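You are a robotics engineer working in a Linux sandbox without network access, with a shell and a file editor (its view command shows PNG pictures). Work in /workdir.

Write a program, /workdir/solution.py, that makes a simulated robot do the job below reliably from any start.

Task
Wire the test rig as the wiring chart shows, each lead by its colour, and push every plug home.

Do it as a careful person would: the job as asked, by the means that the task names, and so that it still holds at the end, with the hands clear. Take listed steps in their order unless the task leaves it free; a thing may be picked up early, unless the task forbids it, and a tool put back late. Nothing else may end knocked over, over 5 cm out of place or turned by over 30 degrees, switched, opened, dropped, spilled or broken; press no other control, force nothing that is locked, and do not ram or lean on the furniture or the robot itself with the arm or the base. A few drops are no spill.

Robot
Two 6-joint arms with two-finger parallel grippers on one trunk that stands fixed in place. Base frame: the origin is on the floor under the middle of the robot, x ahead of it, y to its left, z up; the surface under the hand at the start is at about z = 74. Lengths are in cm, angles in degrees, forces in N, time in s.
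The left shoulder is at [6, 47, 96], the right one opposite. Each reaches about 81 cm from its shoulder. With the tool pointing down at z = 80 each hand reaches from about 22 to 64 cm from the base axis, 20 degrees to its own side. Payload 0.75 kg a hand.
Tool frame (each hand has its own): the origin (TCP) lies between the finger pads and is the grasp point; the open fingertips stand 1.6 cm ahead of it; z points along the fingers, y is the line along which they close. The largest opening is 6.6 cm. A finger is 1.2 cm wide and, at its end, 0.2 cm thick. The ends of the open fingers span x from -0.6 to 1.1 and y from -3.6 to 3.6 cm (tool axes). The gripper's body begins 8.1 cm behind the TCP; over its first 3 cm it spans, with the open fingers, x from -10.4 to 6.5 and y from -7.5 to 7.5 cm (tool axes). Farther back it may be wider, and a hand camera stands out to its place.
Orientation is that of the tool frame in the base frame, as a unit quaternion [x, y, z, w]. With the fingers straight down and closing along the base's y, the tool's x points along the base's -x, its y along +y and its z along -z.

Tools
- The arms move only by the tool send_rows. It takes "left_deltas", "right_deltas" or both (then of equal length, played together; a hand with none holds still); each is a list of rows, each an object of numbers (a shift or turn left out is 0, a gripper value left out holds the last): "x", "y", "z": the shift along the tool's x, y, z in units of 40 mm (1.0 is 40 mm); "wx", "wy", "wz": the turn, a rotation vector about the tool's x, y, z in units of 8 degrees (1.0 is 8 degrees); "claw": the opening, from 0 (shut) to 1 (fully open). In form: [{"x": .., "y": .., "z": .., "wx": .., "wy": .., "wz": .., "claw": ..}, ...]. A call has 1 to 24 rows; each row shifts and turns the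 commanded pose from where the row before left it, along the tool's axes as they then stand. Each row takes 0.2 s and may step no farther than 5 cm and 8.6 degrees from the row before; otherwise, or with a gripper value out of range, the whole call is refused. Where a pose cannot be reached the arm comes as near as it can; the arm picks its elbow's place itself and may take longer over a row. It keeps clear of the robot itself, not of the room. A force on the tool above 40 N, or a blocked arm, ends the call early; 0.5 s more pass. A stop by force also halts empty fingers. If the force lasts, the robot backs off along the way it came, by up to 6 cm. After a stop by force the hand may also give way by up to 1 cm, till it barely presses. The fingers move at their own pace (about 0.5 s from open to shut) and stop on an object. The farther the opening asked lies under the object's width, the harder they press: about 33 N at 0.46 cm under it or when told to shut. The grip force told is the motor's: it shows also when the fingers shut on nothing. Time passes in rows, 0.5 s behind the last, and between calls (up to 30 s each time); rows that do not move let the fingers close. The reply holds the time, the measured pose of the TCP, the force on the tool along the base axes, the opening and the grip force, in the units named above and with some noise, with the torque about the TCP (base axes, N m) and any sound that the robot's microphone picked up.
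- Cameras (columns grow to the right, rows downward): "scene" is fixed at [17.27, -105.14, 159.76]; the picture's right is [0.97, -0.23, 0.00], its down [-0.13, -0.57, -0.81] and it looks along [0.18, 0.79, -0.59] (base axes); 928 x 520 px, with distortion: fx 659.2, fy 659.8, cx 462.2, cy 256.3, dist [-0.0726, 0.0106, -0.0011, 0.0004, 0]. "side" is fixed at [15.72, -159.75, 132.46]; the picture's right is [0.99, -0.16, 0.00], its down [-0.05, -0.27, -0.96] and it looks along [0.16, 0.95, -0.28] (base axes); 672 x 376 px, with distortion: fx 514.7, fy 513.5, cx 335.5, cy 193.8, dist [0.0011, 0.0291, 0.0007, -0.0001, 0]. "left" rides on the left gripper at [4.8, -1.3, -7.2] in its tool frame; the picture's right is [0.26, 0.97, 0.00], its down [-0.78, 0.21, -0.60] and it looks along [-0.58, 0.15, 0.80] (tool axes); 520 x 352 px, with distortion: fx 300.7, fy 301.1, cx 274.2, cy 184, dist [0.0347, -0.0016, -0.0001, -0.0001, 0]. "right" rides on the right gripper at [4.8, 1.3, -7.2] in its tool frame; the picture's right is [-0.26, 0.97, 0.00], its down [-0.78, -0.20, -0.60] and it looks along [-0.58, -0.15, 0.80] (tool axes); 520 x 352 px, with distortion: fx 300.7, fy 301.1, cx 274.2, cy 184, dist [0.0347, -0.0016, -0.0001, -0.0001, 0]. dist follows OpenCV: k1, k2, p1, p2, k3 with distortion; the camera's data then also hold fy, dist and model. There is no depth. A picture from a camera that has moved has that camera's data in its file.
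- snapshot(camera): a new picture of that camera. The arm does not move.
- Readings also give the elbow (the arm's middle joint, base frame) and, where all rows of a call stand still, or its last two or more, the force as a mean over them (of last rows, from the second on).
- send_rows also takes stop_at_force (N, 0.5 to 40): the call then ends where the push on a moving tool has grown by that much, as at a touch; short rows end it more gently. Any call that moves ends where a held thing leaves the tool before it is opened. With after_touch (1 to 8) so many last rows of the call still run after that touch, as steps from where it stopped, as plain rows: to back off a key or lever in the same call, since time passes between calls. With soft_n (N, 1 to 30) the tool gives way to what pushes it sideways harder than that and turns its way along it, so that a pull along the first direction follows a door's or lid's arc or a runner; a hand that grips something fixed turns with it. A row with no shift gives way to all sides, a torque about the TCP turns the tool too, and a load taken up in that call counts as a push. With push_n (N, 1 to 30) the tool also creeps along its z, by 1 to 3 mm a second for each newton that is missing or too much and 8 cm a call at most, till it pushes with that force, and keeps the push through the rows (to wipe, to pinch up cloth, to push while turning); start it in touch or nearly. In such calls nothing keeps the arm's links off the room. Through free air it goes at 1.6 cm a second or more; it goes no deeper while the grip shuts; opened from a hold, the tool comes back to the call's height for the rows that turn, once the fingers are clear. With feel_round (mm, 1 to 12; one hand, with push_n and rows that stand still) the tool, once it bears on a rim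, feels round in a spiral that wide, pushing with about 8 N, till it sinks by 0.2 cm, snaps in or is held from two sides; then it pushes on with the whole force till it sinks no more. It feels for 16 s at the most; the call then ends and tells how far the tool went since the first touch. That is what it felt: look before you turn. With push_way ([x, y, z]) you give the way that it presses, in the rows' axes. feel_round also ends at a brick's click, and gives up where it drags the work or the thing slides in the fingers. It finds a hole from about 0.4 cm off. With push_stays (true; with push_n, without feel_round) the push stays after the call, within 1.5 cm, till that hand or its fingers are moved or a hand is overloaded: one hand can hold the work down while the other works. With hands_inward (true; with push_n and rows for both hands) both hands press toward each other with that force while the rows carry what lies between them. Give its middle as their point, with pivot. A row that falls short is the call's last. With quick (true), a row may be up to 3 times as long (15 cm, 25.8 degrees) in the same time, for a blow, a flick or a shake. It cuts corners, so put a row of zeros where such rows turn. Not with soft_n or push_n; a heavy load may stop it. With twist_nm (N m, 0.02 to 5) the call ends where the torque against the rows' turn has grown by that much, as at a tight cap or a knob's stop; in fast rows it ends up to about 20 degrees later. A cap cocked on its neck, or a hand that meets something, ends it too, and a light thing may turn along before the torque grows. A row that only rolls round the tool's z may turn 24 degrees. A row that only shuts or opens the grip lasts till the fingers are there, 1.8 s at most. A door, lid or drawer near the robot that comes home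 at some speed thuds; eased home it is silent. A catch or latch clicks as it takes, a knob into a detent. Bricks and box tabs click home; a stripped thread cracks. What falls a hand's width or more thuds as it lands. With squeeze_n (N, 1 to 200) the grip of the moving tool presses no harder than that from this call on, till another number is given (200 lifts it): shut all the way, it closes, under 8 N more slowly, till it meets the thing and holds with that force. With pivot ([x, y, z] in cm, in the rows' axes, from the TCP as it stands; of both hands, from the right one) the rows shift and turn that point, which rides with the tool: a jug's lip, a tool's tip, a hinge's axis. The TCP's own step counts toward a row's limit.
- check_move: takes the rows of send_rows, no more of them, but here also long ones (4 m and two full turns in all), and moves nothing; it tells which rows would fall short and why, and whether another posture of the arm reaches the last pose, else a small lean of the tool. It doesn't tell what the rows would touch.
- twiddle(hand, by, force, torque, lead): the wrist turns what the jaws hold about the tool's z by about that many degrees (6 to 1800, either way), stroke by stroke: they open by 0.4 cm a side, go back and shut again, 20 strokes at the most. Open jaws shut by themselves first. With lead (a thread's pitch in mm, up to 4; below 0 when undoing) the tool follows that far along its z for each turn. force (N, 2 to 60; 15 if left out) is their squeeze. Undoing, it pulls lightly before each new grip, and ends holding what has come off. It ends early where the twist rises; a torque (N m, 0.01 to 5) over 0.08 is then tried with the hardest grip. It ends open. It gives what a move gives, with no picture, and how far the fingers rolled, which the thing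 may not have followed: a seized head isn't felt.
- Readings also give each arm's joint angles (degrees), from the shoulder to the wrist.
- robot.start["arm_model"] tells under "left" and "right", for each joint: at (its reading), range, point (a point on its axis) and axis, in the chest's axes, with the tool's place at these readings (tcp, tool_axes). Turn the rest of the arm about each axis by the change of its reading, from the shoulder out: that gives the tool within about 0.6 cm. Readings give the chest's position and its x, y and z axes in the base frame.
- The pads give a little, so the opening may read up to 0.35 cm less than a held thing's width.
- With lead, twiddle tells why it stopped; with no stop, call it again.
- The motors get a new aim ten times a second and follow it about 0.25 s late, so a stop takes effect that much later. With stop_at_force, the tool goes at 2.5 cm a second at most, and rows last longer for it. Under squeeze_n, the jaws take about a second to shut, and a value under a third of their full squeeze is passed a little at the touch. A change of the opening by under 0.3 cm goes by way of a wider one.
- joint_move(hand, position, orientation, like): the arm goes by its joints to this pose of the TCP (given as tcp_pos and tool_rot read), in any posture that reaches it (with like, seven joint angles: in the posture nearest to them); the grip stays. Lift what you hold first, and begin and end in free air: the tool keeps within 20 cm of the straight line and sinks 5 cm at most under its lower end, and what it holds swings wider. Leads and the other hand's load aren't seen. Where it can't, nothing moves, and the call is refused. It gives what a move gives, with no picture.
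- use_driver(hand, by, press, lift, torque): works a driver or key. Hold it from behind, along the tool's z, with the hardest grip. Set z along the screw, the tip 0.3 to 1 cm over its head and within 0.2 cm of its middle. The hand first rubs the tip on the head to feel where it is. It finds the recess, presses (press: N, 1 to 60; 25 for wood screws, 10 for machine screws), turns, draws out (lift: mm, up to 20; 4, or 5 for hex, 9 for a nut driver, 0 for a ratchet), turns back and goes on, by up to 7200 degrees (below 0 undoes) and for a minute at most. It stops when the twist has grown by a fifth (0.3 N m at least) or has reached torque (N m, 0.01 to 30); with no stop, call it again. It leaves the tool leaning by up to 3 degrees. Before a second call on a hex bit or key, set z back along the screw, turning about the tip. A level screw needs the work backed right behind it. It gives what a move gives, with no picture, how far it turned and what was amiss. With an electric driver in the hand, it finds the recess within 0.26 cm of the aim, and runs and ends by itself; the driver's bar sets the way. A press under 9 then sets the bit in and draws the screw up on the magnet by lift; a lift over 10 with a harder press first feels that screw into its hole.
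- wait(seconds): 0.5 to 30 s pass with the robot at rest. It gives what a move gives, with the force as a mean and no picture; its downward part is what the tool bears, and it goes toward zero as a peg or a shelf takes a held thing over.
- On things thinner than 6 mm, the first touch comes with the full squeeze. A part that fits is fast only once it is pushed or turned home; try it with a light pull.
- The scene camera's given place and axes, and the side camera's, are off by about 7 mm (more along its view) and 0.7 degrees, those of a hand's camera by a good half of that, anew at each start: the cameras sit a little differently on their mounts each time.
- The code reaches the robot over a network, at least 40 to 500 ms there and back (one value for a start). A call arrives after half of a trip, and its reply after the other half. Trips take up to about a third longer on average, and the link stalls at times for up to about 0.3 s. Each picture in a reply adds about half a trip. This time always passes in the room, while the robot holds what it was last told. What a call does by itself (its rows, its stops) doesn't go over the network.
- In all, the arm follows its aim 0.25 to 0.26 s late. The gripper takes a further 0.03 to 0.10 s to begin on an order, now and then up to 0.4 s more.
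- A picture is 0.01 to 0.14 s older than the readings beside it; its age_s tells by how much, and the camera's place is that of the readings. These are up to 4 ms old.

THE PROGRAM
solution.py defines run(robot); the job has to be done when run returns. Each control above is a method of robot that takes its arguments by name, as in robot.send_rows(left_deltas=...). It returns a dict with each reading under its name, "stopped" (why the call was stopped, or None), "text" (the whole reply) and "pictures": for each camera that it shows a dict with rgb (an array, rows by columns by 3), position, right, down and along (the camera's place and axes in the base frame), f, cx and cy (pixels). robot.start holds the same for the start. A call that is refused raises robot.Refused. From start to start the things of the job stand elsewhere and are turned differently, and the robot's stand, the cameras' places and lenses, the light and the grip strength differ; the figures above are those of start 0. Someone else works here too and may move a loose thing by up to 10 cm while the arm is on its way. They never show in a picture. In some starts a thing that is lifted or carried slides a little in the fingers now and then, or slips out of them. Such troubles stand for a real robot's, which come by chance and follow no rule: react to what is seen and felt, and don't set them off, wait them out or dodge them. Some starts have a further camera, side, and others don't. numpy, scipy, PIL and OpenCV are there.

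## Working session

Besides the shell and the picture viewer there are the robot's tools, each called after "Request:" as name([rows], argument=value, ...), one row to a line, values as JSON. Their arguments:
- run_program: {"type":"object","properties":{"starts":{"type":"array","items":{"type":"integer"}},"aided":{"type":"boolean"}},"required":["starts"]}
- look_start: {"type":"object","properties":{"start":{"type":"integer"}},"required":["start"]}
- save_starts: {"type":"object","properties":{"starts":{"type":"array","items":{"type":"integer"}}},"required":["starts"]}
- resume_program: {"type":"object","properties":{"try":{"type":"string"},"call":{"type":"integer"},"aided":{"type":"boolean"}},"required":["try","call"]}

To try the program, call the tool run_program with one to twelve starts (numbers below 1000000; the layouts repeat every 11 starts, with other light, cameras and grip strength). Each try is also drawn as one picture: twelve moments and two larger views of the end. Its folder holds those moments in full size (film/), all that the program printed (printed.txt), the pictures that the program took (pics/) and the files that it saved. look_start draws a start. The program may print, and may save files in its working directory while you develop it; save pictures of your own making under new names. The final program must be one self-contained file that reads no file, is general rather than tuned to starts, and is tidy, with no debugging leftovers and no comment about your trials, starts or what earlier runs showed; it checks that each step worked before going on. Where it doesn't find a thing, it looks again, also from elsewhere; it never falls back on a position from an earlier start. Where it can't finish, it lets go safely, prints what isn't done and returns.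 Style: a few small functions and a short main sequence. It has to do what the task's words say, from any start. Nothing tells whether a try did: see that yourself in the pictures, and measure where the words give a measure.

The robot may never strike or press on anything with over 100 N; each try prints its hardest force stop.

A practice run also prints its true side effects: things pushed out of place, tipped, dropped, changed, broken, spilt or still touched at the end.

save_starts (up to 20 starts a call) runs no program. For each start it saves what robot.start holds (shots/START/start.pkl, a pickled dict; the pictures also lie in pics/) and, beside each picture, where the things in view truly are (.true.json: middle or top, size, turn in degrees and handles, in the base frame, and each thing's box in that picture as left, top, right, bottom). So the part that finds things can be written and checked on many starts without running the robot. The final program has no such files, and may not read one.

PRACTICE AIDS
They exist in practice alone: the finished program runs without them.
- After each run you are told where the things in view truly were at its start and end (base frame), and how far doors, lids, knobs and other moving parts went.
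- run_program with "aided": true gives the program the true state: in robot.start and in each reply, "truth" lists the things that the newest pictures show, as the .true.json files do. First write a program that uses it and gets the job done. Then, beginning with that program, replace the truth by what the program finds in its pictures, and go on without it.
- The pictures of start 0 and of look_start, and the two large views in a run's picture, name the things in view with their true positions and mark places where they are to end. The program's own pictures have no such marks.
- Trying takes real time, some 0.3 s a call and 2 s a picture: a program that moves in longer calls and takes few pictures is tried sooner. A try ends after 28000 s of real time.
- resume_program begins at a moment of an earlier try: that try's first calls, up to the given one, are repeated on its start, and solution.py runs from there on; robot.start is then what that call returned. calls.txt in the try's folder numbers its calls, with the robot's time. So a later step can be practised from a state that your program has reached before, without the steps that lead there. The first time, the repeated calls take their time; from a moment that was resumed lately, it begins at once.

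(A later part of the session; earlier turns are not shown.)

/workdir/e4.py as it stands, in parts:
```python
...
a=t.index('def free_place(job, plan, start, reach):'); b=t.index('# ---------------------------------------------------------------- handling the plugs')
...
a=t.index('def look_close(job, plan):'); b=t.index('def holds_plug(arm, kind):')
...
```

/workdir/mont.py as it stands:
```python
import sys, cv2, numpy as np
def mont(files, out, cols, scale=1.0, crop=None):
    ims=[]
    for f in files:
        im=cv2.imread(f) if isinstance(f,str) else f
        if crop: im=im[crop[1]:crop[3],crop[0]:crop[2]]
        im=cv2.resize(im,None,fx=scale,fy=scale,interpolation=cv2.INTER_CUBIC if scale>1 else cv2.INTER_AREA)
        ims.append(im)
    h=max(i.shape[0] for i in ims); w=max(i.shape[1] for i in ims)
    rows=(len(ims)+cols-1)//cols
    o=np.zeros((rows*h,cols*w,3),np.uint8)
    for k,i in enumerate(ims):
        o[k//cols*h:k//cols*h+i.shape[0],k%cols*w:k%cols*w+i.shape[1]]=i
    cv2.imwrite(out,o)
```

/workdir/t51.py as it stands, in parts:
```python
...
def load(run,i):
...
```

Request:
run_program(starts=[220,221,222,223,224,225,226,227,228,229,230,231])

```text
start 220: the program ran to its end; ended at 1084 s after 609 calls; force stops 0; side effects: none; picture: runs/032_start220/film.png
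truly, at the start (base frame, cm): red lead middle [36.0, 39.3, 74.3]; red plug middle [48.0, 42.7, 74.6], turned -89.0 degrees; red plug middle [48.2, 36.5, 74.6], turned -89.0 degrees; orange lead middle [35.6, 17.7, 74.7]; orange plug middle [47.8, 17.8, 74.6], turned -101.0 degrees; orange plug middle [46.6, 11.7, 74.6], turned -101.0 degrees; blue lead middle [26.2, 18.0, 74.2]; blue plug middle [36.3, 25.7, 74.7], turned -67.0 degrees; blue plug middle [38.7, 20.0, 74.7], turned -67.0 degrees; white lead middle [34.0, -6.0, 74.3]; white plug middle [46.5, -5.2, 74.6], turned -100.0 degrees; white plug middle [45.4, -11.3, 74.6], turned -100.0 degrees; purple lead middle [39.1, 7.8, 74.3]; purple plug middle [51.6, 6.4, 74.6], turned -111.0 degrees; purple plug middle [49.4, 0.6, 74.6], turned -111.0 degrees; green lead middle [36.4, -37.9, 74.3]
truly, at the end (base frame, cm): red lead middle [44.8, 23.8, 76.6]; red plug middle [53.8, 10.4, 77.2], turned -90.0 degrees; red plug middle [53.8, 37.3, 77.2], turned -89.0 degrees; orange lead middle [42.1, 36.9, 75.7]; orange plug middle [53.8, 41.7, 77.2], turned -90.0 degrees; orange plug middle [53.8, 30.2, 77.2], turned -90.0 degrees; blue lead middle [42.6, 16.0, 75.5]; blue plug middle [54.0, 25.8, 77.2], turned -90.0 degrees; blue plug middle [54.0, 6.0, 77.2], turned -90.0 degrees; white lead middle [42.2, 10.1, 75.7]; white plug middle [53.8, 18.3, 77.2], turned -89.0 degrees; white plug middle [53.7, 1.6, 77.3], turned -90.0 degrees; purple lead middle [42.0, -8.5, 75.4]; purple plug middle [53.8, -2.8, 77.2], turned -90.0 degrees; purple plug middle [53.8, -15.1, 77.2], turned -90.0 degrees; green lead middle [43.8, -15.0, 75.8]

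start 221: the program ran to its end; ended at 1246 s after 682 calls; force stops 0; side effects: none; picture: runs/032_start221/film.png
truly, at the start (base frame, cm): red lead middle [33.1, 37.8, 74.3]; red plug middle [44.9, 42.1, 74.6], turned -85.0 degrees; red plug middle [45.5, 35.9, 74.6], turned -85.0 degrees; orange lead middle [37.8, 18.1, 74.8]; orange plug middle [50.1, 19.4, 74.6], turned -99.0 degrees; orange plug middle [49.1, 13.2, 74.6], turned -99.0 degrees; blue lead middle [29.7, 17.3, 74.3]; blue plug middle [41.8, 21.0, 74.7], turned -87.0 degrees; blue plug middle [42.1, 14.8, 74.7], turned -87.0 degrees; white lead middle [34.2, -5.6, 74.4]; white plug middle [47.0, -6.9, 74.6], turned -110.0 degrees; white plug middle [44.1, -12.5, 74.6], turned -108.0 degrees; purple lead middle [33.7, -1.0, 74.4]; purple plug middle [44.1, 6.1, 74.6], turned -73.0 degrees; purple plug middle [46.0, 0.2, 74.6], turned -72.0 degrees; green lead middle [34.9, -38.9, 74.3]
truly, at the end (base frame, cm): red lead middle [44.8, 23.8, 76.6]; red plug middle [53.8, 10.4, 77.2], turned -89.0 degrees; red plug middle [53.8, 37.3, 77.2], turned -90.0 degrees; orange lead middle [42.0, 36.3, 75.7]; orange plug middle [53.8, 41.7, 77.2], turned -89.0 degrees; orange plug middle [53.8, 30.2, 77.2], turned -90.0 degrees; blue lead middle [42.6, 16.0, 75.6]; blue plug middle [54.0, 25.8, 77.2], turned -89.0 degrees; blue plug middle [54.0, 6.0, 77.3], turned -90.0 degrees; white lead middle [42.2, 10.0, 75.6]; white plug middle [53.7, 18.3, 77.3], turned -89.0 degrees; white plug middle [53.8, 1.6, 77.2], turned -89.0 degrees; purple lead middle [42.0, -8.6, 75.3]; purple plug middle [53.8, -2.8, 77.1], turned -90.0 degrees; purple plug middle [53.8, -15.0, 77.2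], turned -91.0 degrees; green lead middle [43.7, -15.0, 75.7]

start 222: the program ran to its end; ended at 1479 s after 748 calls; force stops 0; side effects: none; picture: runs/032_start222/film.png
truly, at the start (base frame, cm): red lead middle [37.5, 41.0, 74.4]; red plug middle [50.2, 45.3, 74.6], turned -82.0 degrees; red plug middle [48.7, 40.0, 74.6], turned -80.0 degrees; orange lead middle [31.5, 15.1, 74.3]; orange plug middle [43.4, 19.3, 74.6], turned -85.0 degrees; orange plug middle [43.9, 13.1, 74.6], turned -85.0 degrees; blue lead middle [41.0, 33.4, 74.4]; blue plug middle [53.4, 33.9, 74.7], turned -103.0 degrees; blue plug middle [52.6, 27.8, 74.7], turned -102.0 degrees; white lead middle [38.5, -9.0, 74.3]; white plug middle [50.4, -5.4, 74.6], turned -87.0 degrees; white plug middle [50.7, -11.6, 74.6], turned -87.0 degrees; purple lead middle [40.2, 3.0, 74.3]; purple plug middle [52.0, 7.2, 74.6], turned -85.0 degrees; purple plug middle [52.6, 1.0, 74.6], turned -85.0 degrees; green lead middle [29.4, -33.2, 74.4]
truly, at the end (base frame, cm): red lead middle [44.6, 23.9, 76.6]; red plug middle [53.7, 10.4, 77.3], turned -91.0 degrees; red plug middle [53.7, 37.3, 77.2], turned -89.0 degrees; orange lead middle [41.9, 36.3, 75.6]; orange plug middle [53.8, 41.7, 77.3], turned -90.0 degrees; orange plug middle [53.8, 30.2, 77.2], turned -90.0 degrees; blue lead middle [42.5, 16.2, 75.4]; blue plug middle [54.0, 25.8, 77.2], turned -89.0 degrees; blue plug middle [53.9, 6.0, 77.2], turned -91.0 degrees; white lead middle [42.3, 10.1, 75.6]; white plug middle [53.8, 18.3, 77.2], turned -90.0 degrees; white plug middle [53.8, 1.6, 77.2], turned -89.0 degrees; purple lead middle [41.9, -8.6, 75.5]; purple plug middle [53.7, -2.8,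 77.3], turned -90.0 degrees; purple plug middle [53.8, -15.1, 77.2], turned -91.0 degrees; green lead middle [43.8, -15.0, 75.7]
Trouble: stopped in row 12 (right hand): the held thing left the tool; the commanded pose is now the measured one

start 223: the program ran to its end; ended at 1105 s after 595 calls; force stops 0; side effects: none; picture: runs/032_start223/film.png
truly, at the start (base frame, cm): red lead middle [34.0, 35.4, 74.4]; red plug middle [42.3, 44.9, 74.6], turned -59.0 degrees; red plug middle [45.6, 39.7, 74.6], turned -58.0 degrees; orange lead middle [33.7, 14.4, 74.3]; orange plug middle [44.4, 17.5, 74.6], turned -70.0 degrees; orange plug middle [46.5, 11.7, 74.6], turned -70.0 degrees; blue lead middle [29.1, 31.9, 74.4]; blue plug middle [41.9, 33.2, 74.7], turned -97.0 degrees; blue plug middle [40.7, 27.0, 74.7], turned -99.0 degrees; white lead middle [35.6, -5.9, 74.3]; white plug middle [47.4, -1.8, 74.6], turned -86.0 degrees; white plug middle [47.9, -8.0, 74.6], turned -86.0 degrees; purple lead middle [27.2, 9.1, 74.3]; purple plug middle [39.8, 8.7, 74.6], turned -106.0 degrees; purple plug middle [38.0, 2.7, 74.6], turned -106.0 degrees; green lead middle [34.8, -21.3, 74.3]
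truly, at the end (base frame, cm): red lead middle [38.8, 28.7, 75.6]; red plug middle [48.8, 42.3, 77.3], turned -89.0 degrees; red plug middle [48.8, 15.4, 77.3], turned -90.0 degrees; orange lead middle [38.3, 40.8, 75.7]; orange plug middle [48.8, 35.2, 77.2], turned -89.0 degrees; orange plug middle [48.8, 46.7, 77.2], turned -90.0 degrees; blue lead middle [37.6, 20.8, 75.4]; blue plug middle [48.9, 30.8, 77.2], turned -89.0 degrees; blue plug middle [49.0, 11.0, 77.2], turned -91.0 degrees; white lead middle [37.3, 15.1, 75.6]; white plug middle [48.8, 23.3, 77.2], turned -90.0 degrees; white plug middle [48.8, 6.6, 77.2], turned -90.0 degrees; purple lead middle [36.9, -3.7, 75.6]; purple plug middle [48.7, 2.2, 77.2], turned -90.0 degrees; purple plug middle [48.8, -10.1, 77.3], turned -90.0 degrees; green lead middle [37.1, -9.5, 75.5]

start 224: the program ran to its end; ended at 1175 s after 704 calls; force stops 0; side effects: none; picture: runs/032_start224/film.png
truly, at the start (base frame, cm): red lead middle [28.0, 47.7, 74.3]; red plug middle [40.2, 44.9, 74.6], turned -117.0 degrees; red plug middle [37.3, 39.4, 74.6], turned -117.0 degrees; orange lead middle [27.4, 25.8, 74.4]; orange plug middle [39.0, 20.8, 74.7], turned -118.0 degrees; orange plug middle [35.1, 16.2, 74.7], turned -128.0 degrees; blue lead middle [31.0, 24.3, 74.4]; blue plug middle [40.3, 33.0, 74.7], turned -65.0 degrees; blue plug middle [43.2, 27.4, 74.7], turned -60.0 degrees; white lead middle [26.2, -9.9, 74.3]; white plug middle [36.8, -3.3, 74.6], turned -72.0 degrees; white plug middle [38.7, -9.2, 74.6], turned -72.0 degrees; purple lead middle [34.0, 3.6, 74.3]; purple plug middle [46.6, 3.7, 74.6], turned -104.0 degrees; purple plug middle [45.1, -2.3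, 74.6], turned -104.0 degrees; green lead middle [35.6, -36.4, 74.3]
truly, at the end (base frame, cm): red lead middle [39.6, 28.9, 76.6]; red plug middle [48.7, 15.4, 77.3], turned -90.0 degrees; red plug middle [48.8, 42.3, 77.2], turned -90.0 degrees; orange lead middle [36.9, 41.4, 75.5]; orange plug middle [48.8, 46.7, 77.2], turned -90.0 degrees; orange plug middle [48.8, 35.2, 77.2], turned -90.0 degrees; blue lead middle [37.6, 20.9, 75.5]; blue plug middle [49.0, 30.8, 77.2], turned -89.0 degrees; blue plug middle [49.0, 11.0, 77.3], turned -90.0 degrees; white lead middle [37.2, 15.2, 75.4]; white plug middle [48.7, 23.3, 77.1], turned -90.0 degrees; white plug middle [48.8, 6.6, 77.2], turned -90.0 degrees; purple lead middle [37.0, -3.6, 75.5]; purple plug middle [48.8, 2.2, 77.3], turned -90.0 degrees; purple plug middle [48.8, -10.1, 77.2], turned -90.0 degrees; green lead middle [37.2, -9.7, 75.6]

start 225: the program ran to its end; ended at 912 s after 593 calls; force stops 0; side effects: none; picture: runs/032_start225/film.png
truly, at the start (base frame, cm): red lead middle [27.8, 41.5, 74.3]; red plug middle [39.5, 45.8, 74.6], turned -84.0 degrees; red plug middle [40.1, 39.6, 74.6], turned -84.0 degrees; orange lead middle [27.9, 16.3, 74.5]; orange plug middle [39.0, 11.0, 75.1], turned -128.0 degrees; orange plug middle [36.9, 7.9, 74.7], turned -120.0 degrees; blue lead middle [34.4, 13.7, 74.3]; blue plug middle [46.3, 18.6, 74.7], turned -88.0 degrees; blue plug middle [46.9, 12.3, 74.7], turned -80.0 degrees; white lead middle [29.9, -5.5, 74.3]; white plug middle [42.4, -5.4, 74.6], turned -104.0 degrees; white plug middle [40.9, -11.5, 74.6], turned -104.0 degrees; purple lead middle [34.4, 3.4, 74.3]; purple plug middle [46.6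, 6.2, 74.6], turned -90.0 degrees; purple plug middle [46.4, 0.0, 74.6], turned -92.0 degrees; green lead middle [31.0, -34.7, 74.3]
truly, at the end (base frame, cm): red lead middle [39.7, 23.9, 76.7]; red plug middle [48.8, 10.4, 77.3], turned -90.0 degrees; red plug middle [48.8, 37.3, 77.3], turned -89.0 degrees; orange lead middle [37.0, 36.8, 76.0]; orange plug middle [48.8, 41.7, 77.2], turned -90.0 degrees; orange plug middle [48.8, 30.2, 77.2], turned -160.0 degrees; blue lead middle [37.6, 15.8, 75.6]; blue plug middle [49.0, 25.8, 77.2], turned -89.0 degrees; blue plug middle [49.0, 6.0, 77.2], turned -91.0 degrees; white lead middle [37.2, 10.3, 75.4]; white plug middle [48.8, 18.3, 77.2], turned -89.0 degrees; white plug middle [48.7, 1.7, 77.0], turned -92.0 degrees; purple lead middle [37.0, -8.6, 75.5]; purple plug middle [48.8, -2.8, 77.3], turned -90.0 degrees; purple plug middle [48.8, -15.1, 77.2], turned -91.0 degrees; green lead middle [38.7, -14.9, 75.8]

start 226: the program ran to its end; ended at 1429 s after 725 calls; force stops 0; side effects: none; picture: runs/032_start226/film.png
truly, at the start (base frame, cm): red lead middle [34.5, 52.2, 74.3]; red plug middle [46.9, 50.3, 74.6], turned -113.0 degrees; red plug middle [44.4, 44.6, 74.6], turned -113.0 degrees; orange lead middle [31.5, 16.3, 74.4]; orange plug middle [42.5, 22.3, 74.6], turned -75.0 degrees; orange plug middle [44.0, 16.3, 74.6], turned -75.0 degrees; blue lead middle [35.8, 27.1, 74.3]; blue plug middle [47.2, 32.6, 74.7], turned -79.0 degrees; blue plug middle [48.4, 26.5, 74.7], turned -79.0 degrees; white lead middle [34.8, -0.8, 74.3]; white plug middle [47.1, -3.3, 74.6], turned -116.0 degrees; white plug middle [44.4, -8.9, 74.6], turned -116.0 degrees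; purple lead middle [40.6, 12.4, 74.3]; purple plug middle [52.8, 9.7, 74.6], turned -117.0 degrees; purple plug middle [50.0, 4.1, 74.6], turned -117.0 degrees; green lead middle [39.3, -21.5, 74.4]
truly, at the end (base frame, cm): red lead middle [44.7, 28.9, 76.6]; red plug middle [53.8, 15.4, 77.2], turned -89.0 degrees; red plug middle [53.8, 42.3, 77.2], turned -90.0 degrees; orange lead middle [41.9, 41.3, 75.5]; orange plug middle [53.8, 46.7, 77.2], turned -90.0 degrees; orange plug middle [53.8, 35.2, 77.2], turned -90.0 degrees; blue lead middle [42.5, 20.7, 75.7]; blue plug middle [53.9, 30.8, 77.3], turned -89.0 degrees; blue plug middle [54.0, 11.0, 77.2], turned -90.0 degrees; white lead middle [42.2, 15.1, 75.5]; white plug middle [53.7, 23.3, 77.2], turned -89.0 degrees; white plug middle [53.8, 6.6, 77.3], turned -90.0 degrees; purple lead middle [42.0, -3.7, 75.7]; purple plug middle [53.8, 2.2, 77.3], turned -90.0 degrees; purple plug middle [53.8, -10.1, 77.2], turned -90.0 degrees; green lead middle [42.2, -9.7, 75.4]

start 227: the program ran to its end; ended at 1529 s after 771 calls; force stops 0; side effects: none; picture: runs/032_start227/film.png
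truly, at the start (base frame, cm): red lead middle [35.5, 49.0, 74.3]; red plug middle [48.0, 48.0, 74.6], turned -109.0 degrees; red plug middle [46.0, 42.1, 74.6], turned -109.0 degrees; orange lead middle [29.0, 13.9, 74.3]; orange plug middle [38.4, 22.8, 74.6], turned -59.0 degrees; orange plug middle [40.5, 17.3, 74.7], turned -59.0 degrees; blue lead middle [34.7, 31.8, 74.3]; blue plug middle [46.7, 36.0, 74.7], turned -85.0 degrees; blue plug middle [47.2, 29.8, 74.7], turned -85.0 degrees; white lead middle [27.4, -8.0, 74.3]; white plug middle [38.2, -1.6, 74.6], turned -74.0 degrees; white plug middle [39.9, -7.6, 74.6], turned -74.0 degrees; purple lead middle [35.0, 8.2, 74.4]; purple plug middle [47.2, 10.9, 74.6], turned -89.0 degrees; purple plug middle [47.2, 4.9, 74.6], turned -93.0 degrees; green lead middle [35.8, -35.1, 74.3]
truly, at the end (base frame, cm): red lead middle [39.7, 28.9, 76.5]; red plug middle [48.8, 15.4, 77.2], turned -90.0 degrees; red plug middle [48.8, 42.3, 77.2], turned -90.0 degrees; orange lead middle [36.9, 41.2, 75.5]; orange plug middle [48.8, 46.7, 77.2], turned -90.0 degrees; orange plug middle [48.8, 35.2, 77.2], turned -90.0 degrees; blue lead middle [37.6, 20.7, 75.7]; blue plug middle [49.0, 30.8, 77.3], turned -89.0 degrees; blue plug middle [49.0, 11.0, 77.2], turned -90.0 degrees; white lead middle [37.2, 15.1, 75.6]; white plug middle [48.8, 23.3, 77.3], turned -90.0 degrees; white plug middle [48.7, 6.6, 77.3], turned -91.0 degrees; purple lead middle [37.0, -3.6, 75.4]; purple plug middle [48.8, 2.2, 77.2], turned -90.0 degrees; purple plug middle [48.8, -10.1, 77.3], turned -90.0 degrees; green lead middle [38.8, -10.1, 75.7]

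start 228: the program ran to its end; ended at 1333 s after 775 calls; force stops 0; side effects: none; picture: runs/032_start228/film.png
truly, at the start (base frame, cm): red lead middle [27.8, 52.1, 74.3]; red plug middle [40.0, 49.2, 74.6], turned -118.0 degrees; red plug middle [37.1, 43.8, 74.6], turned -118.0 degrees; orange lead middle [33.7, 23.7, 74.3]; orange plug middle [46.2, 24.6, 74.6], turned -100.0 degrees; orange plug middle [45.1, 18.5, 74.6], turned -100.0 degrees; blue lead middle [35.0, 40.0, 74.3]; blue plug middle [47.6, 40.2, 74.7], turned -103.0 degrees; blue plug middle [46.3, 34.2, 74.7], turned -103.0 degrees; white lead middle [31.8, 2.5, 74.3]; white plug middle [43.9, -0.8, 74.6], turned -115.0 degrees; white plug middle [40.7, -6.1, 74.6], turned -119.0 degrees; purple lead middle [33.3, 6.4, 74.3]; purple plug middle [44.6, 11.4, 74.6], turned -84.0 degrees; purple plug middle [46.0, 5.3, 74.6], turned -82.0 degrees; green lead middle [27.9, -34.0, 74.3]
truly, at the end (base frame, cm): red lead middle [39.8, 28.9, 76.6]; red plug middle [48.8, 15.4, 77.2], turned -90.0 degrees; red plug middle [48.8, 42.3, 77.2], turned -90.0 degrees; orange lead middle [36.9, 41.4, 75.5]; orange plug middle [48.8, 46.7, 77.2], turned -90.0 degrees; orange plug middle [48.8, 35.2, 77.2], turned -90.0 degrees; blue lead middle [37.6, 21.0, 75.5]; blue plug middle [49.0, 30.8, 77.3], turned -89.0 degrees; blue plug middle [49.0, 11.0, 77.2], turned -90.0 degrees; white lead middle [37.2, 15.1, 75.6]; white plug middle [48.7, 23.3, 77.3], turned -89.0 degrees; white plug middle [48.8, 6.6, 77.2], turned -90.0 degrees; purple lead middle [36.9, -3.5, 75.5]; purple plug middle [48.8, 2.2, 77.2], turned -90.0 degrees; purple plug middle [48.7, -10.0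, 77.3], turned -91.0 degrees; green lead middle [37.1, -9.5, 75.6]
Trouble: a finger came down on something

start 229: the program ran to its end; ended at 1251 s after 699 calls; force stops 0; side effects: none; picture: runs/032_start229/film.png
truly, at the start (base frame, cm): red lead middle [34.9, 32.2, 74.3]; red plug middle [44.3, 40.4, 74.6], turned -63.0 degrees; red plug middle [47.1, 34.9, 74.6], turned -63.0 degrees; orange lead middle [32.8, 8.6, 74.4]; orange plug middle [45.3, 9.5, 74.6], turned -100.0 degrees; orange plug middle [44.2, 3.3, 74.6], turned -100.0 degrees; blue lead middle [35.3, 22.4, 74.3]; blue plug middle [47.0, 27.3, 74.7], turned -82.0 degrees; blue plug middle [48.0, 21.1, 74.7], turned -82.0 degrees; white lead middle [31.5, -11.2, 74.4]; white plug middle [42.0, -4.1, 74.6], turned -69.0 degrees; white plug middle [43.8, -10.0, 74.6], turned -70.0 degrees; purple lead middle [40.4, 5.3, 74.3]; purple plug middle [52.8, 5.1, 74.6], turned -106.0 degrees; purple plug middle [51.3, -0.9, 74.6], turned -105.0 degrees; green lead middle [30.8, -37.5, 74.3]
truly, at the end (base frame, cm): red lead middle [44.9, 23.9, 76.6]; red plug middle [53.8, 10.4, 77.2], turned -90.0 degrees; red plug middle [53.8, 37.3, 77.2], turned -89.0 degrees; orange lead middle [43.1, 35.9, 75.6]; orange plug middle [53.8, 30.2, 77.2], turned -90.0 degrees; orange plug middle [53.8, 41.7, 77.3], turned -90.0 degrees; blue lead middle [42.6, 16.0, 75.5]; blue plug middle [53.9, 25.8, 77.3], turned -89.0 degrees; blue plug middle [54.0, 6.0, 77.3], turned -90.0 degrees; white lead middle [42.2, 10.0, 75.7]; white plug middle [53.7, 18.2, 77.2], turned -89.0 degrees; white plug middle [53.8, 1.6, 77.3], turned -90.0 degrees; purple lead middle [42.0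, -8.5, 75.6]; purple plug middle [53.8, -2.8, 77.3], turned -90.0 degrees; purple plug middle [53.8, -15.1, 77.3], turned -90.0 degrees; green lead middle [42.1, -14.6, 75.6]

start 230: the program ran to its end; ended at 1375 s after 789 calls; force stops 0; side effects: none; picture: runs/032_start230/film.png
truly, at the start (base frame, cm): red lead middle [37.9, 40.7, 74.3]; red plug middle [50.3, 42.6, 74.6], turned -96.0 degrees; red plug middle [49.6, 36.4, 74.6], turned -96.0 degrees; orange lead middle [36.9, 7.8, 74.5]; orange plug middle [45.3, 17.1, 74.7], turned -59.0 degrees; orange plug middle [48.7, 11.9, 74.6], turned -55.0 degrees; blue lead middle [39.7, 13.3, 74.4]; blue plug middle [48.1, 22.8, 74.7], turned -54.0 degrees; blue plug middle [51.5, 17.6, 74.7], turned -56.0 degrees; white lead middle [38.5, -15.9, 74.3]; white plug middle [47.1, -7.0, 74.6], turned -58.0 degrees; white plug middle [50.5, -12.1, 74.6], turned -58.0 degrees; purple lead middle [35.7, 6.4, 74.8]; purple plug middle [48.2, 7.0, 74.7], turned -102.0 degrees; purple plug middle [47.0, 0.8, 74.6], turned -100.0 degrees; green lead middle [36.9, -32.2, 74.3]
truly, at the end (base frame, cm): red lead middle [44.7, 23.8, 76.7]; red plug middle [53.8, 10.4, 77.3], turned -90.0 degrees; red plug middle [53.8, 37.3, 77.2], turned -89.0 degrees; orange lead middle [41.9, 35.6, 75.4]; orange plug middle [53.8, 41.7, 77.2], turned -90.0 degrees; orange plug middle [53.8, 30.2, 77.2], turned -90.0 degrees; blue lead middle [42.6, 16.0, 75.5]; blue plug middle [54.0, 25.8, 77.2], turned -90.0 degrees; blue plug middle [54.0, 6.0, 77.3], turned -90.0 degrees; white lead middle [42.2, 10.0, 75.7]; white plug middle [53.7, 18.3, 77.2], turned -89.0 degrees; white plug middle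 [53.7, 1.6, 77.3], turned -90.0 degrees; purple lead middle [42.0, -8.9, 75.5]; purple plug middle [53.8, -2.8, 77.2], turned -90.0 degrees; purple plug middle [53.8, -15.1, 77.2], turned -90.0 degrees; green lead middle [42.1, -14.6, 75.6]

start 231: the program ran to its end; ended at 1132 s after 627 calls; force stops 0; side effects: none; picture: runs/032_start231/film.png
truly, at the start (base frame, cm): red lead middle [36.0, 39.3, 74.3]; red plug middle [48.0, 42.7, 74.6], turned -89.0 degrees; red plug middle [48.2, 36.5, 74.6], turned -89.0 degrees; orange lead middle [35.6, 17.7, 74.7]; orange plug middle [47.8, 17.8, 74.6], turned -101.0 degrees; orange plug middle [46.6, 11.7, 74.6], turned -101.0 degrees; blue lead middle [26.2, 18.0, 74.2]; blue plug middle [36.3, 25.7, 74.7], turned -67.0 degrees; blue plug middle [38.7, 20.0, 74.7], turned -67.0 degrees; white lead middle [34.0, -6.0, 74.3]; white plug middle [46.5, -5.2, 74.6], turned -100.0 degrees; white plug middle [45.4, -11.3, 74.6], turned -100.0 degrees; purple lead middle [39.1, 7.8, 74.3]; purple plug middle [51.6, 6.4, 74.6], turned -111.0 degrees; purple plug middle [49.4, 0.6, 74.6], turned -111.0 degrees; green lead middle [36.4, -37.9, 74.3]
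truly, at the end (base frame, cm): red lead middle [44.7, 23.8, 76.6]; red plug middle [53.8, 10.4, 77.3], turned -89.0 degrees; red plug middle [53.8, 37.3, 77.1], turned -89.0 degrees; orange lead middle [42.1, 36.9, 75.7]; orange plug middle [53.8, 41.7, 77.2], turned -90.0 degrees; orange plug middle [53.8, 30.2, 77.2], turned -90.0 degrees; blue lead middle [42.5, 15.9, 75.5]; blue plug middle [53.9, 25.8, 77.2], turned -89.0 degrees; blue plug middle [54.0, 6.0, 77.2], turned -90.0 degrees; white lead middle [42.3, 10.1, 75.6]; white plug middle [53.8, 18.3, 77.2], turned -90.0 degrees; white plug middle [53.8, 1.6, 77.2], turned -90.0 degrees; purple lead middle [42.0, -8.4, 75.3]; purple plug middle [53.8, -2.8, 77.2], turned -90.0 degrees; purple plug middle [53.8, -15.1, 77.2], turned -91.0 degrees; green lead middle [43.8, -15.1, 75.7]
```

```bash
cd /workdir && cmp final.py solution.py && echo same; for s in $(seq 220 231); do echo "== $s: $(cat runs/032_start$s/printed.txt | tr '\n' '|')"; done; cat vf.py | head -60; python vf.py 032 220 221 222 223 224 225 && cp v/a.png v/a1.png && python vf.py 032 226 227 228 229 230 231 && cp v/a.png v/a2.png
```

```text
same
== 220: 
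== 221: 
== 222: Trouble: stopped in row 12 (right hand): the held thing left the tool; the commanded pose is now the measured one|
== 223: 
== 224: 
== 225: 
== 226: 
== 227: 
== 228: Trouble: a finger came down on something|
== 229: 
== 230: 
== 231: 
"""python vf.py RUN starts: last close-ups that show the green and yellow sockets"""
import sys,glob,os,json,cv2,numpy as np
from mont import mont
ims=[]
for s in sys.argv[2:]:
    d=f'runs/{sys.argv[1]}_start{s}'
    y0=5.0 if int(s)%11 in (3,4,6,7,8) else 0.0; x0=55.2 if int(s)%11 in (0,1,2,6,9,10) else 50.2
    fs=sorted(glob.glob(d+'/pics/*_right.png'),key=lambda f:-int(os.path.basename(f).split('_')[0]))[:14]
    for name,y in (('gr1',-8.8),('gr2',-24.2),('ye1',-28.6),('ye2',-36.3)):
        p=np.array([x0-1.5,y0+1.6+y,77.2]); tile=np.zeros((130,130,3),np.uint8); tag='none'
        for k,f in enumerate(fs):
            c=json.load(open(f[:-4]+'.json')); v=p-c['position']; q=np.array([v@c['right'],v@c['down'],v@c['along']])
            u,w=c['f']*q[:2]/q[2]+(c['cx'],c['cy'])
            if q[2]<21 and 165<u<375 and 45<w<310:
                im=cv2.copyMakeBorder(cv2.imread(f),80,80,80,80,0); tile=im[int(w)+15:int(w)+145,int(u)+15:int(u)+145][::-1,::-1]; tag=f'-{k}'; break
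        tile=cv2.resize(tile,None,fx=1.4,fy=1.4,interpolation=cv2.INTER_CUBIC); cv2.putText(tile,f'{s} {name} {tag}',(2,14),0,0.5,(255,255,0),1); ims.append(tile)
mont(ims,'v/a.png',8,1.0)
```

View /workdir/runs/032_start225/film.png

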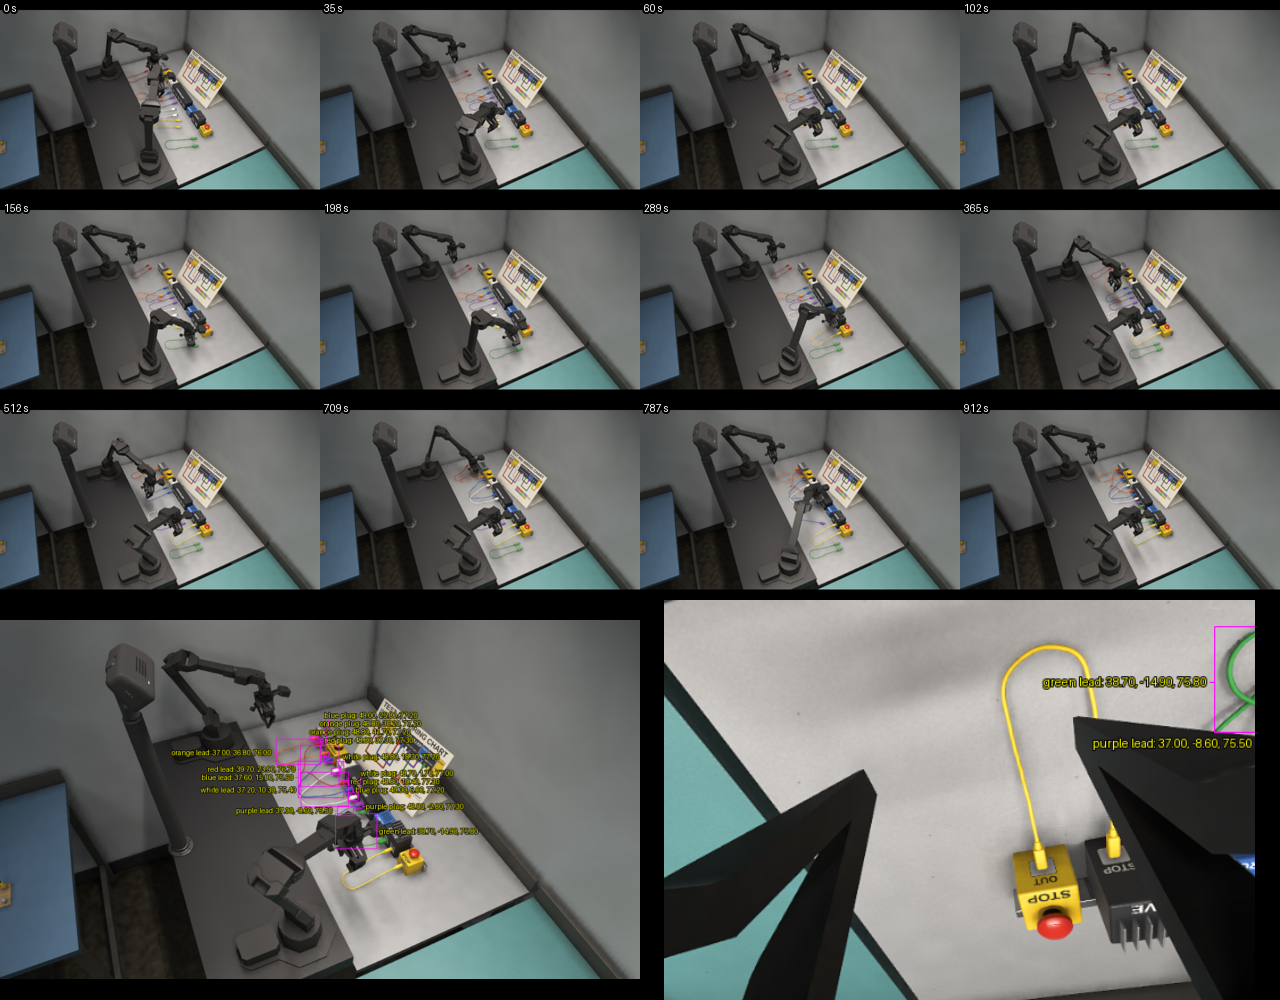

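View /workdir/v/a1.png

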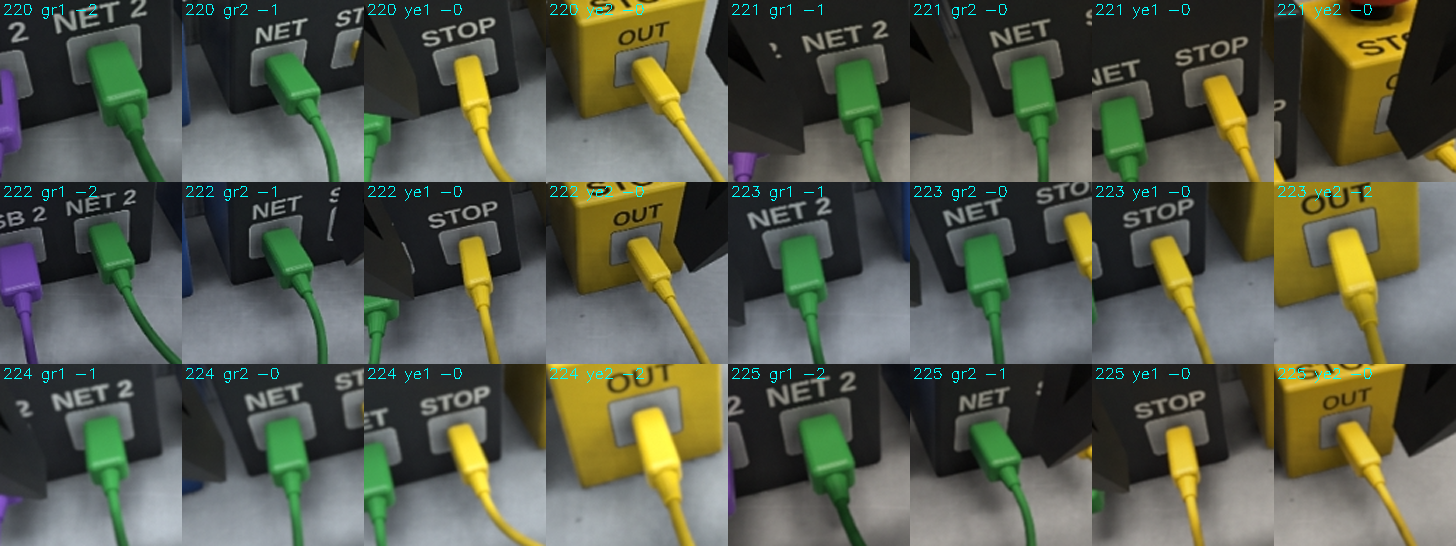

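View /workdir/v/a2.png

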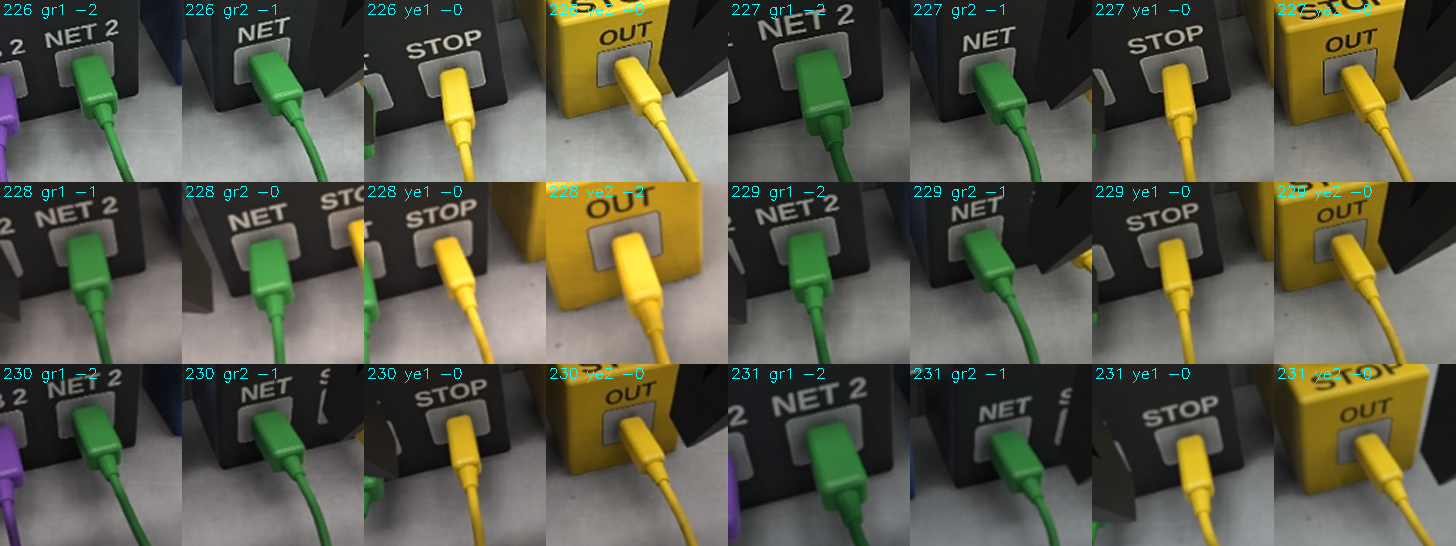

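```bash
cd /workdir; cat sp.py; ls runs/032_start225; tail -5 runs/032_start225/calls.txt
```

```text
"""python sp.py RUN_start cols scale first last step"""
import sys,glob,os,cv2
from mont import mont
fs=sorted(glob.glob(f'runs/{sys.argv[1]}/pics/*.png'),key=lambda f:int(os.path.basename(f).split('_')[0]))
a,b,st=map(int,sys.argv[4:7]); fs=[f for f in fs if a<=int(os.path.basename(f).split('_')[0])<=b and 'scene' not in f and 'side' not in f][::st]
out=[]
for f in fs:
    im=cv2.imread(f)[::-1,::-1].copy(); cv2.putText(im,os.path.basename(f)[:-4],(4,30),0,1.1,(0,255,255),2); out.append(im)
print(len(out)); mont(out,'v/a.png',int(sys.argv[2]),float(sys.argv[3]))
calls.txt
film
film.png
pics
printed.txt
solution.py
589 907.6 s send_rows
590 907.7 s snapshot
591 909.5 s send_rows
592 909.6 s snapshot
593 912.1 s send_rows
```

```bash
cd /workdir && cat > vg.py <<'E'
import sys,glob,os,json,cv2,numpy as np
from mont import mont
def tiles(s,hand,p,n,name):
    d=f'runs/032_start{s}'; out=[]
    fs=sorted(glob.glob(d+f'/pics/*_{hand}.png'),key=lambda f:-int(os.path.basename(f).split('_')[0]))
    for f in fs:
        c=json.load(open(f[:-4]+'.json')); v=np.array(p)-c['position']; q=np.array([v@c['right'],v@c['down'],v@c['along']])
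        u,w=c['f']*q[:2]/q[2]+(c['cx'],c['cy'])
        if 0<q[2]<28 and 40<u<480 and 30<w<320:
            im=cv2.copyMakeBorder(cv2.imread(f),80,80,80,80,0); t=im[int(w)+10:int(w)+150,int(u)+10:int(u)+150][::-1,::-1]
            t=cv2.resize(t,None,fx=2,fy=2,interpolation=cv2.INTER_CUBIC); cv2.putText(t,f'{s} {name} {os.path.basename(f)[:-4]}',(2,16),0,0.55,(255,255,0),1); out.append(t)
            if len(out)==n: break
    return out+[np.zeros((280,280,3),np.uint8)]*(n-len(out))
ims=tiles(221,'right',[53.7,1.6-36.3,77.2],5,'ye2')+tiles(225,'left',[48.8,30.2,77.2],5,'or')
mont(ims,'v/a.png',5,1.0)
E
python vg.py; grep -n -i -B3 -A3 "left the tool\|stopped" runs/032_start222/calls.txt | head -30; head -5 runs/032_start222/calls.txt; grep -n "a finger came down" -B25 -A12 solution.py | head -90
```

```text
1 2.8 s send_rows
2 5.2 s send_rows
3 5.6 s snapshot
4 7.5 s send_rows
5 7.9 s snapshot
1864-    else:
1865-        job.forget(plug)
1866-        job.plugs.append(plug._replace(pose=found))
1867-        plan = plan_for(job, job.plugs[-1], [plug.view, view], plan.socket, plan.goal)
1868-        if plan and on_cable(plan.grip):
1869-            return look_close(job, plan)
1870-    if not plan:
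1871-        job.setbacks.update({plug.colour: 0.15, (plug.colour, round(grip.along / 3)): 0.8})
1872-    return plan
1873-
1874-
1875-def descend(job, plan):
1876-    """Brings the half-open fingers down on both sides of a plug or its cable."""
1877-    arm, tool = plan.arm, grasp_pose(plan.foot, plan.grip)
1878-    job.go(arm, shift(z=HOVER) @ tool, thickness(plan.plug.kind, plan.grip.along) + SPARE)
1879-    job.disturb()
1880-    for above in (2.4, 1.0, 0.0):
1881-        arm.move(shift(z=above) @ tool, pace=0.8 if above else 0.4)
1882-    for _ in range(3):
1883-        short = arm.tool[2, 3] - tool[2, 3]
1884-        if short < 0.22 or arm.force[2] > 7:
1885-            break
1886-        arm.move(tool, pace=0.4)
1887-    if short > 0.5:
1888-        arm.move(shift(z=1) @ arm.tool)
1889:        raise Mishap("a finger came down on something")
1890-    if arm.force[2] > 9:
1891-        arm.move(shift(z=0.08) @ arm.tool)
1892-
1893-
1894-def pick_up(job, plan):
1895-    """Grips a plug or its cable and draws it out from under other cables; gives the plug's pose in the tool's frame."""
1896-    arm, plug, grip, foot = plan.arm, plan.plug, plan.grip, plan.foot
1897-    width = thickness(plug.kind, grip.along)
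1898-    descend(job, plan)
1899-    hold = usual_hold(plug.kind, grip)
1900-    hold[[0, 2], 3] = np.linalg.solve(arm.tool, plug.pose)[[0, 2], 3]
1901-    arm.grip(0)
```

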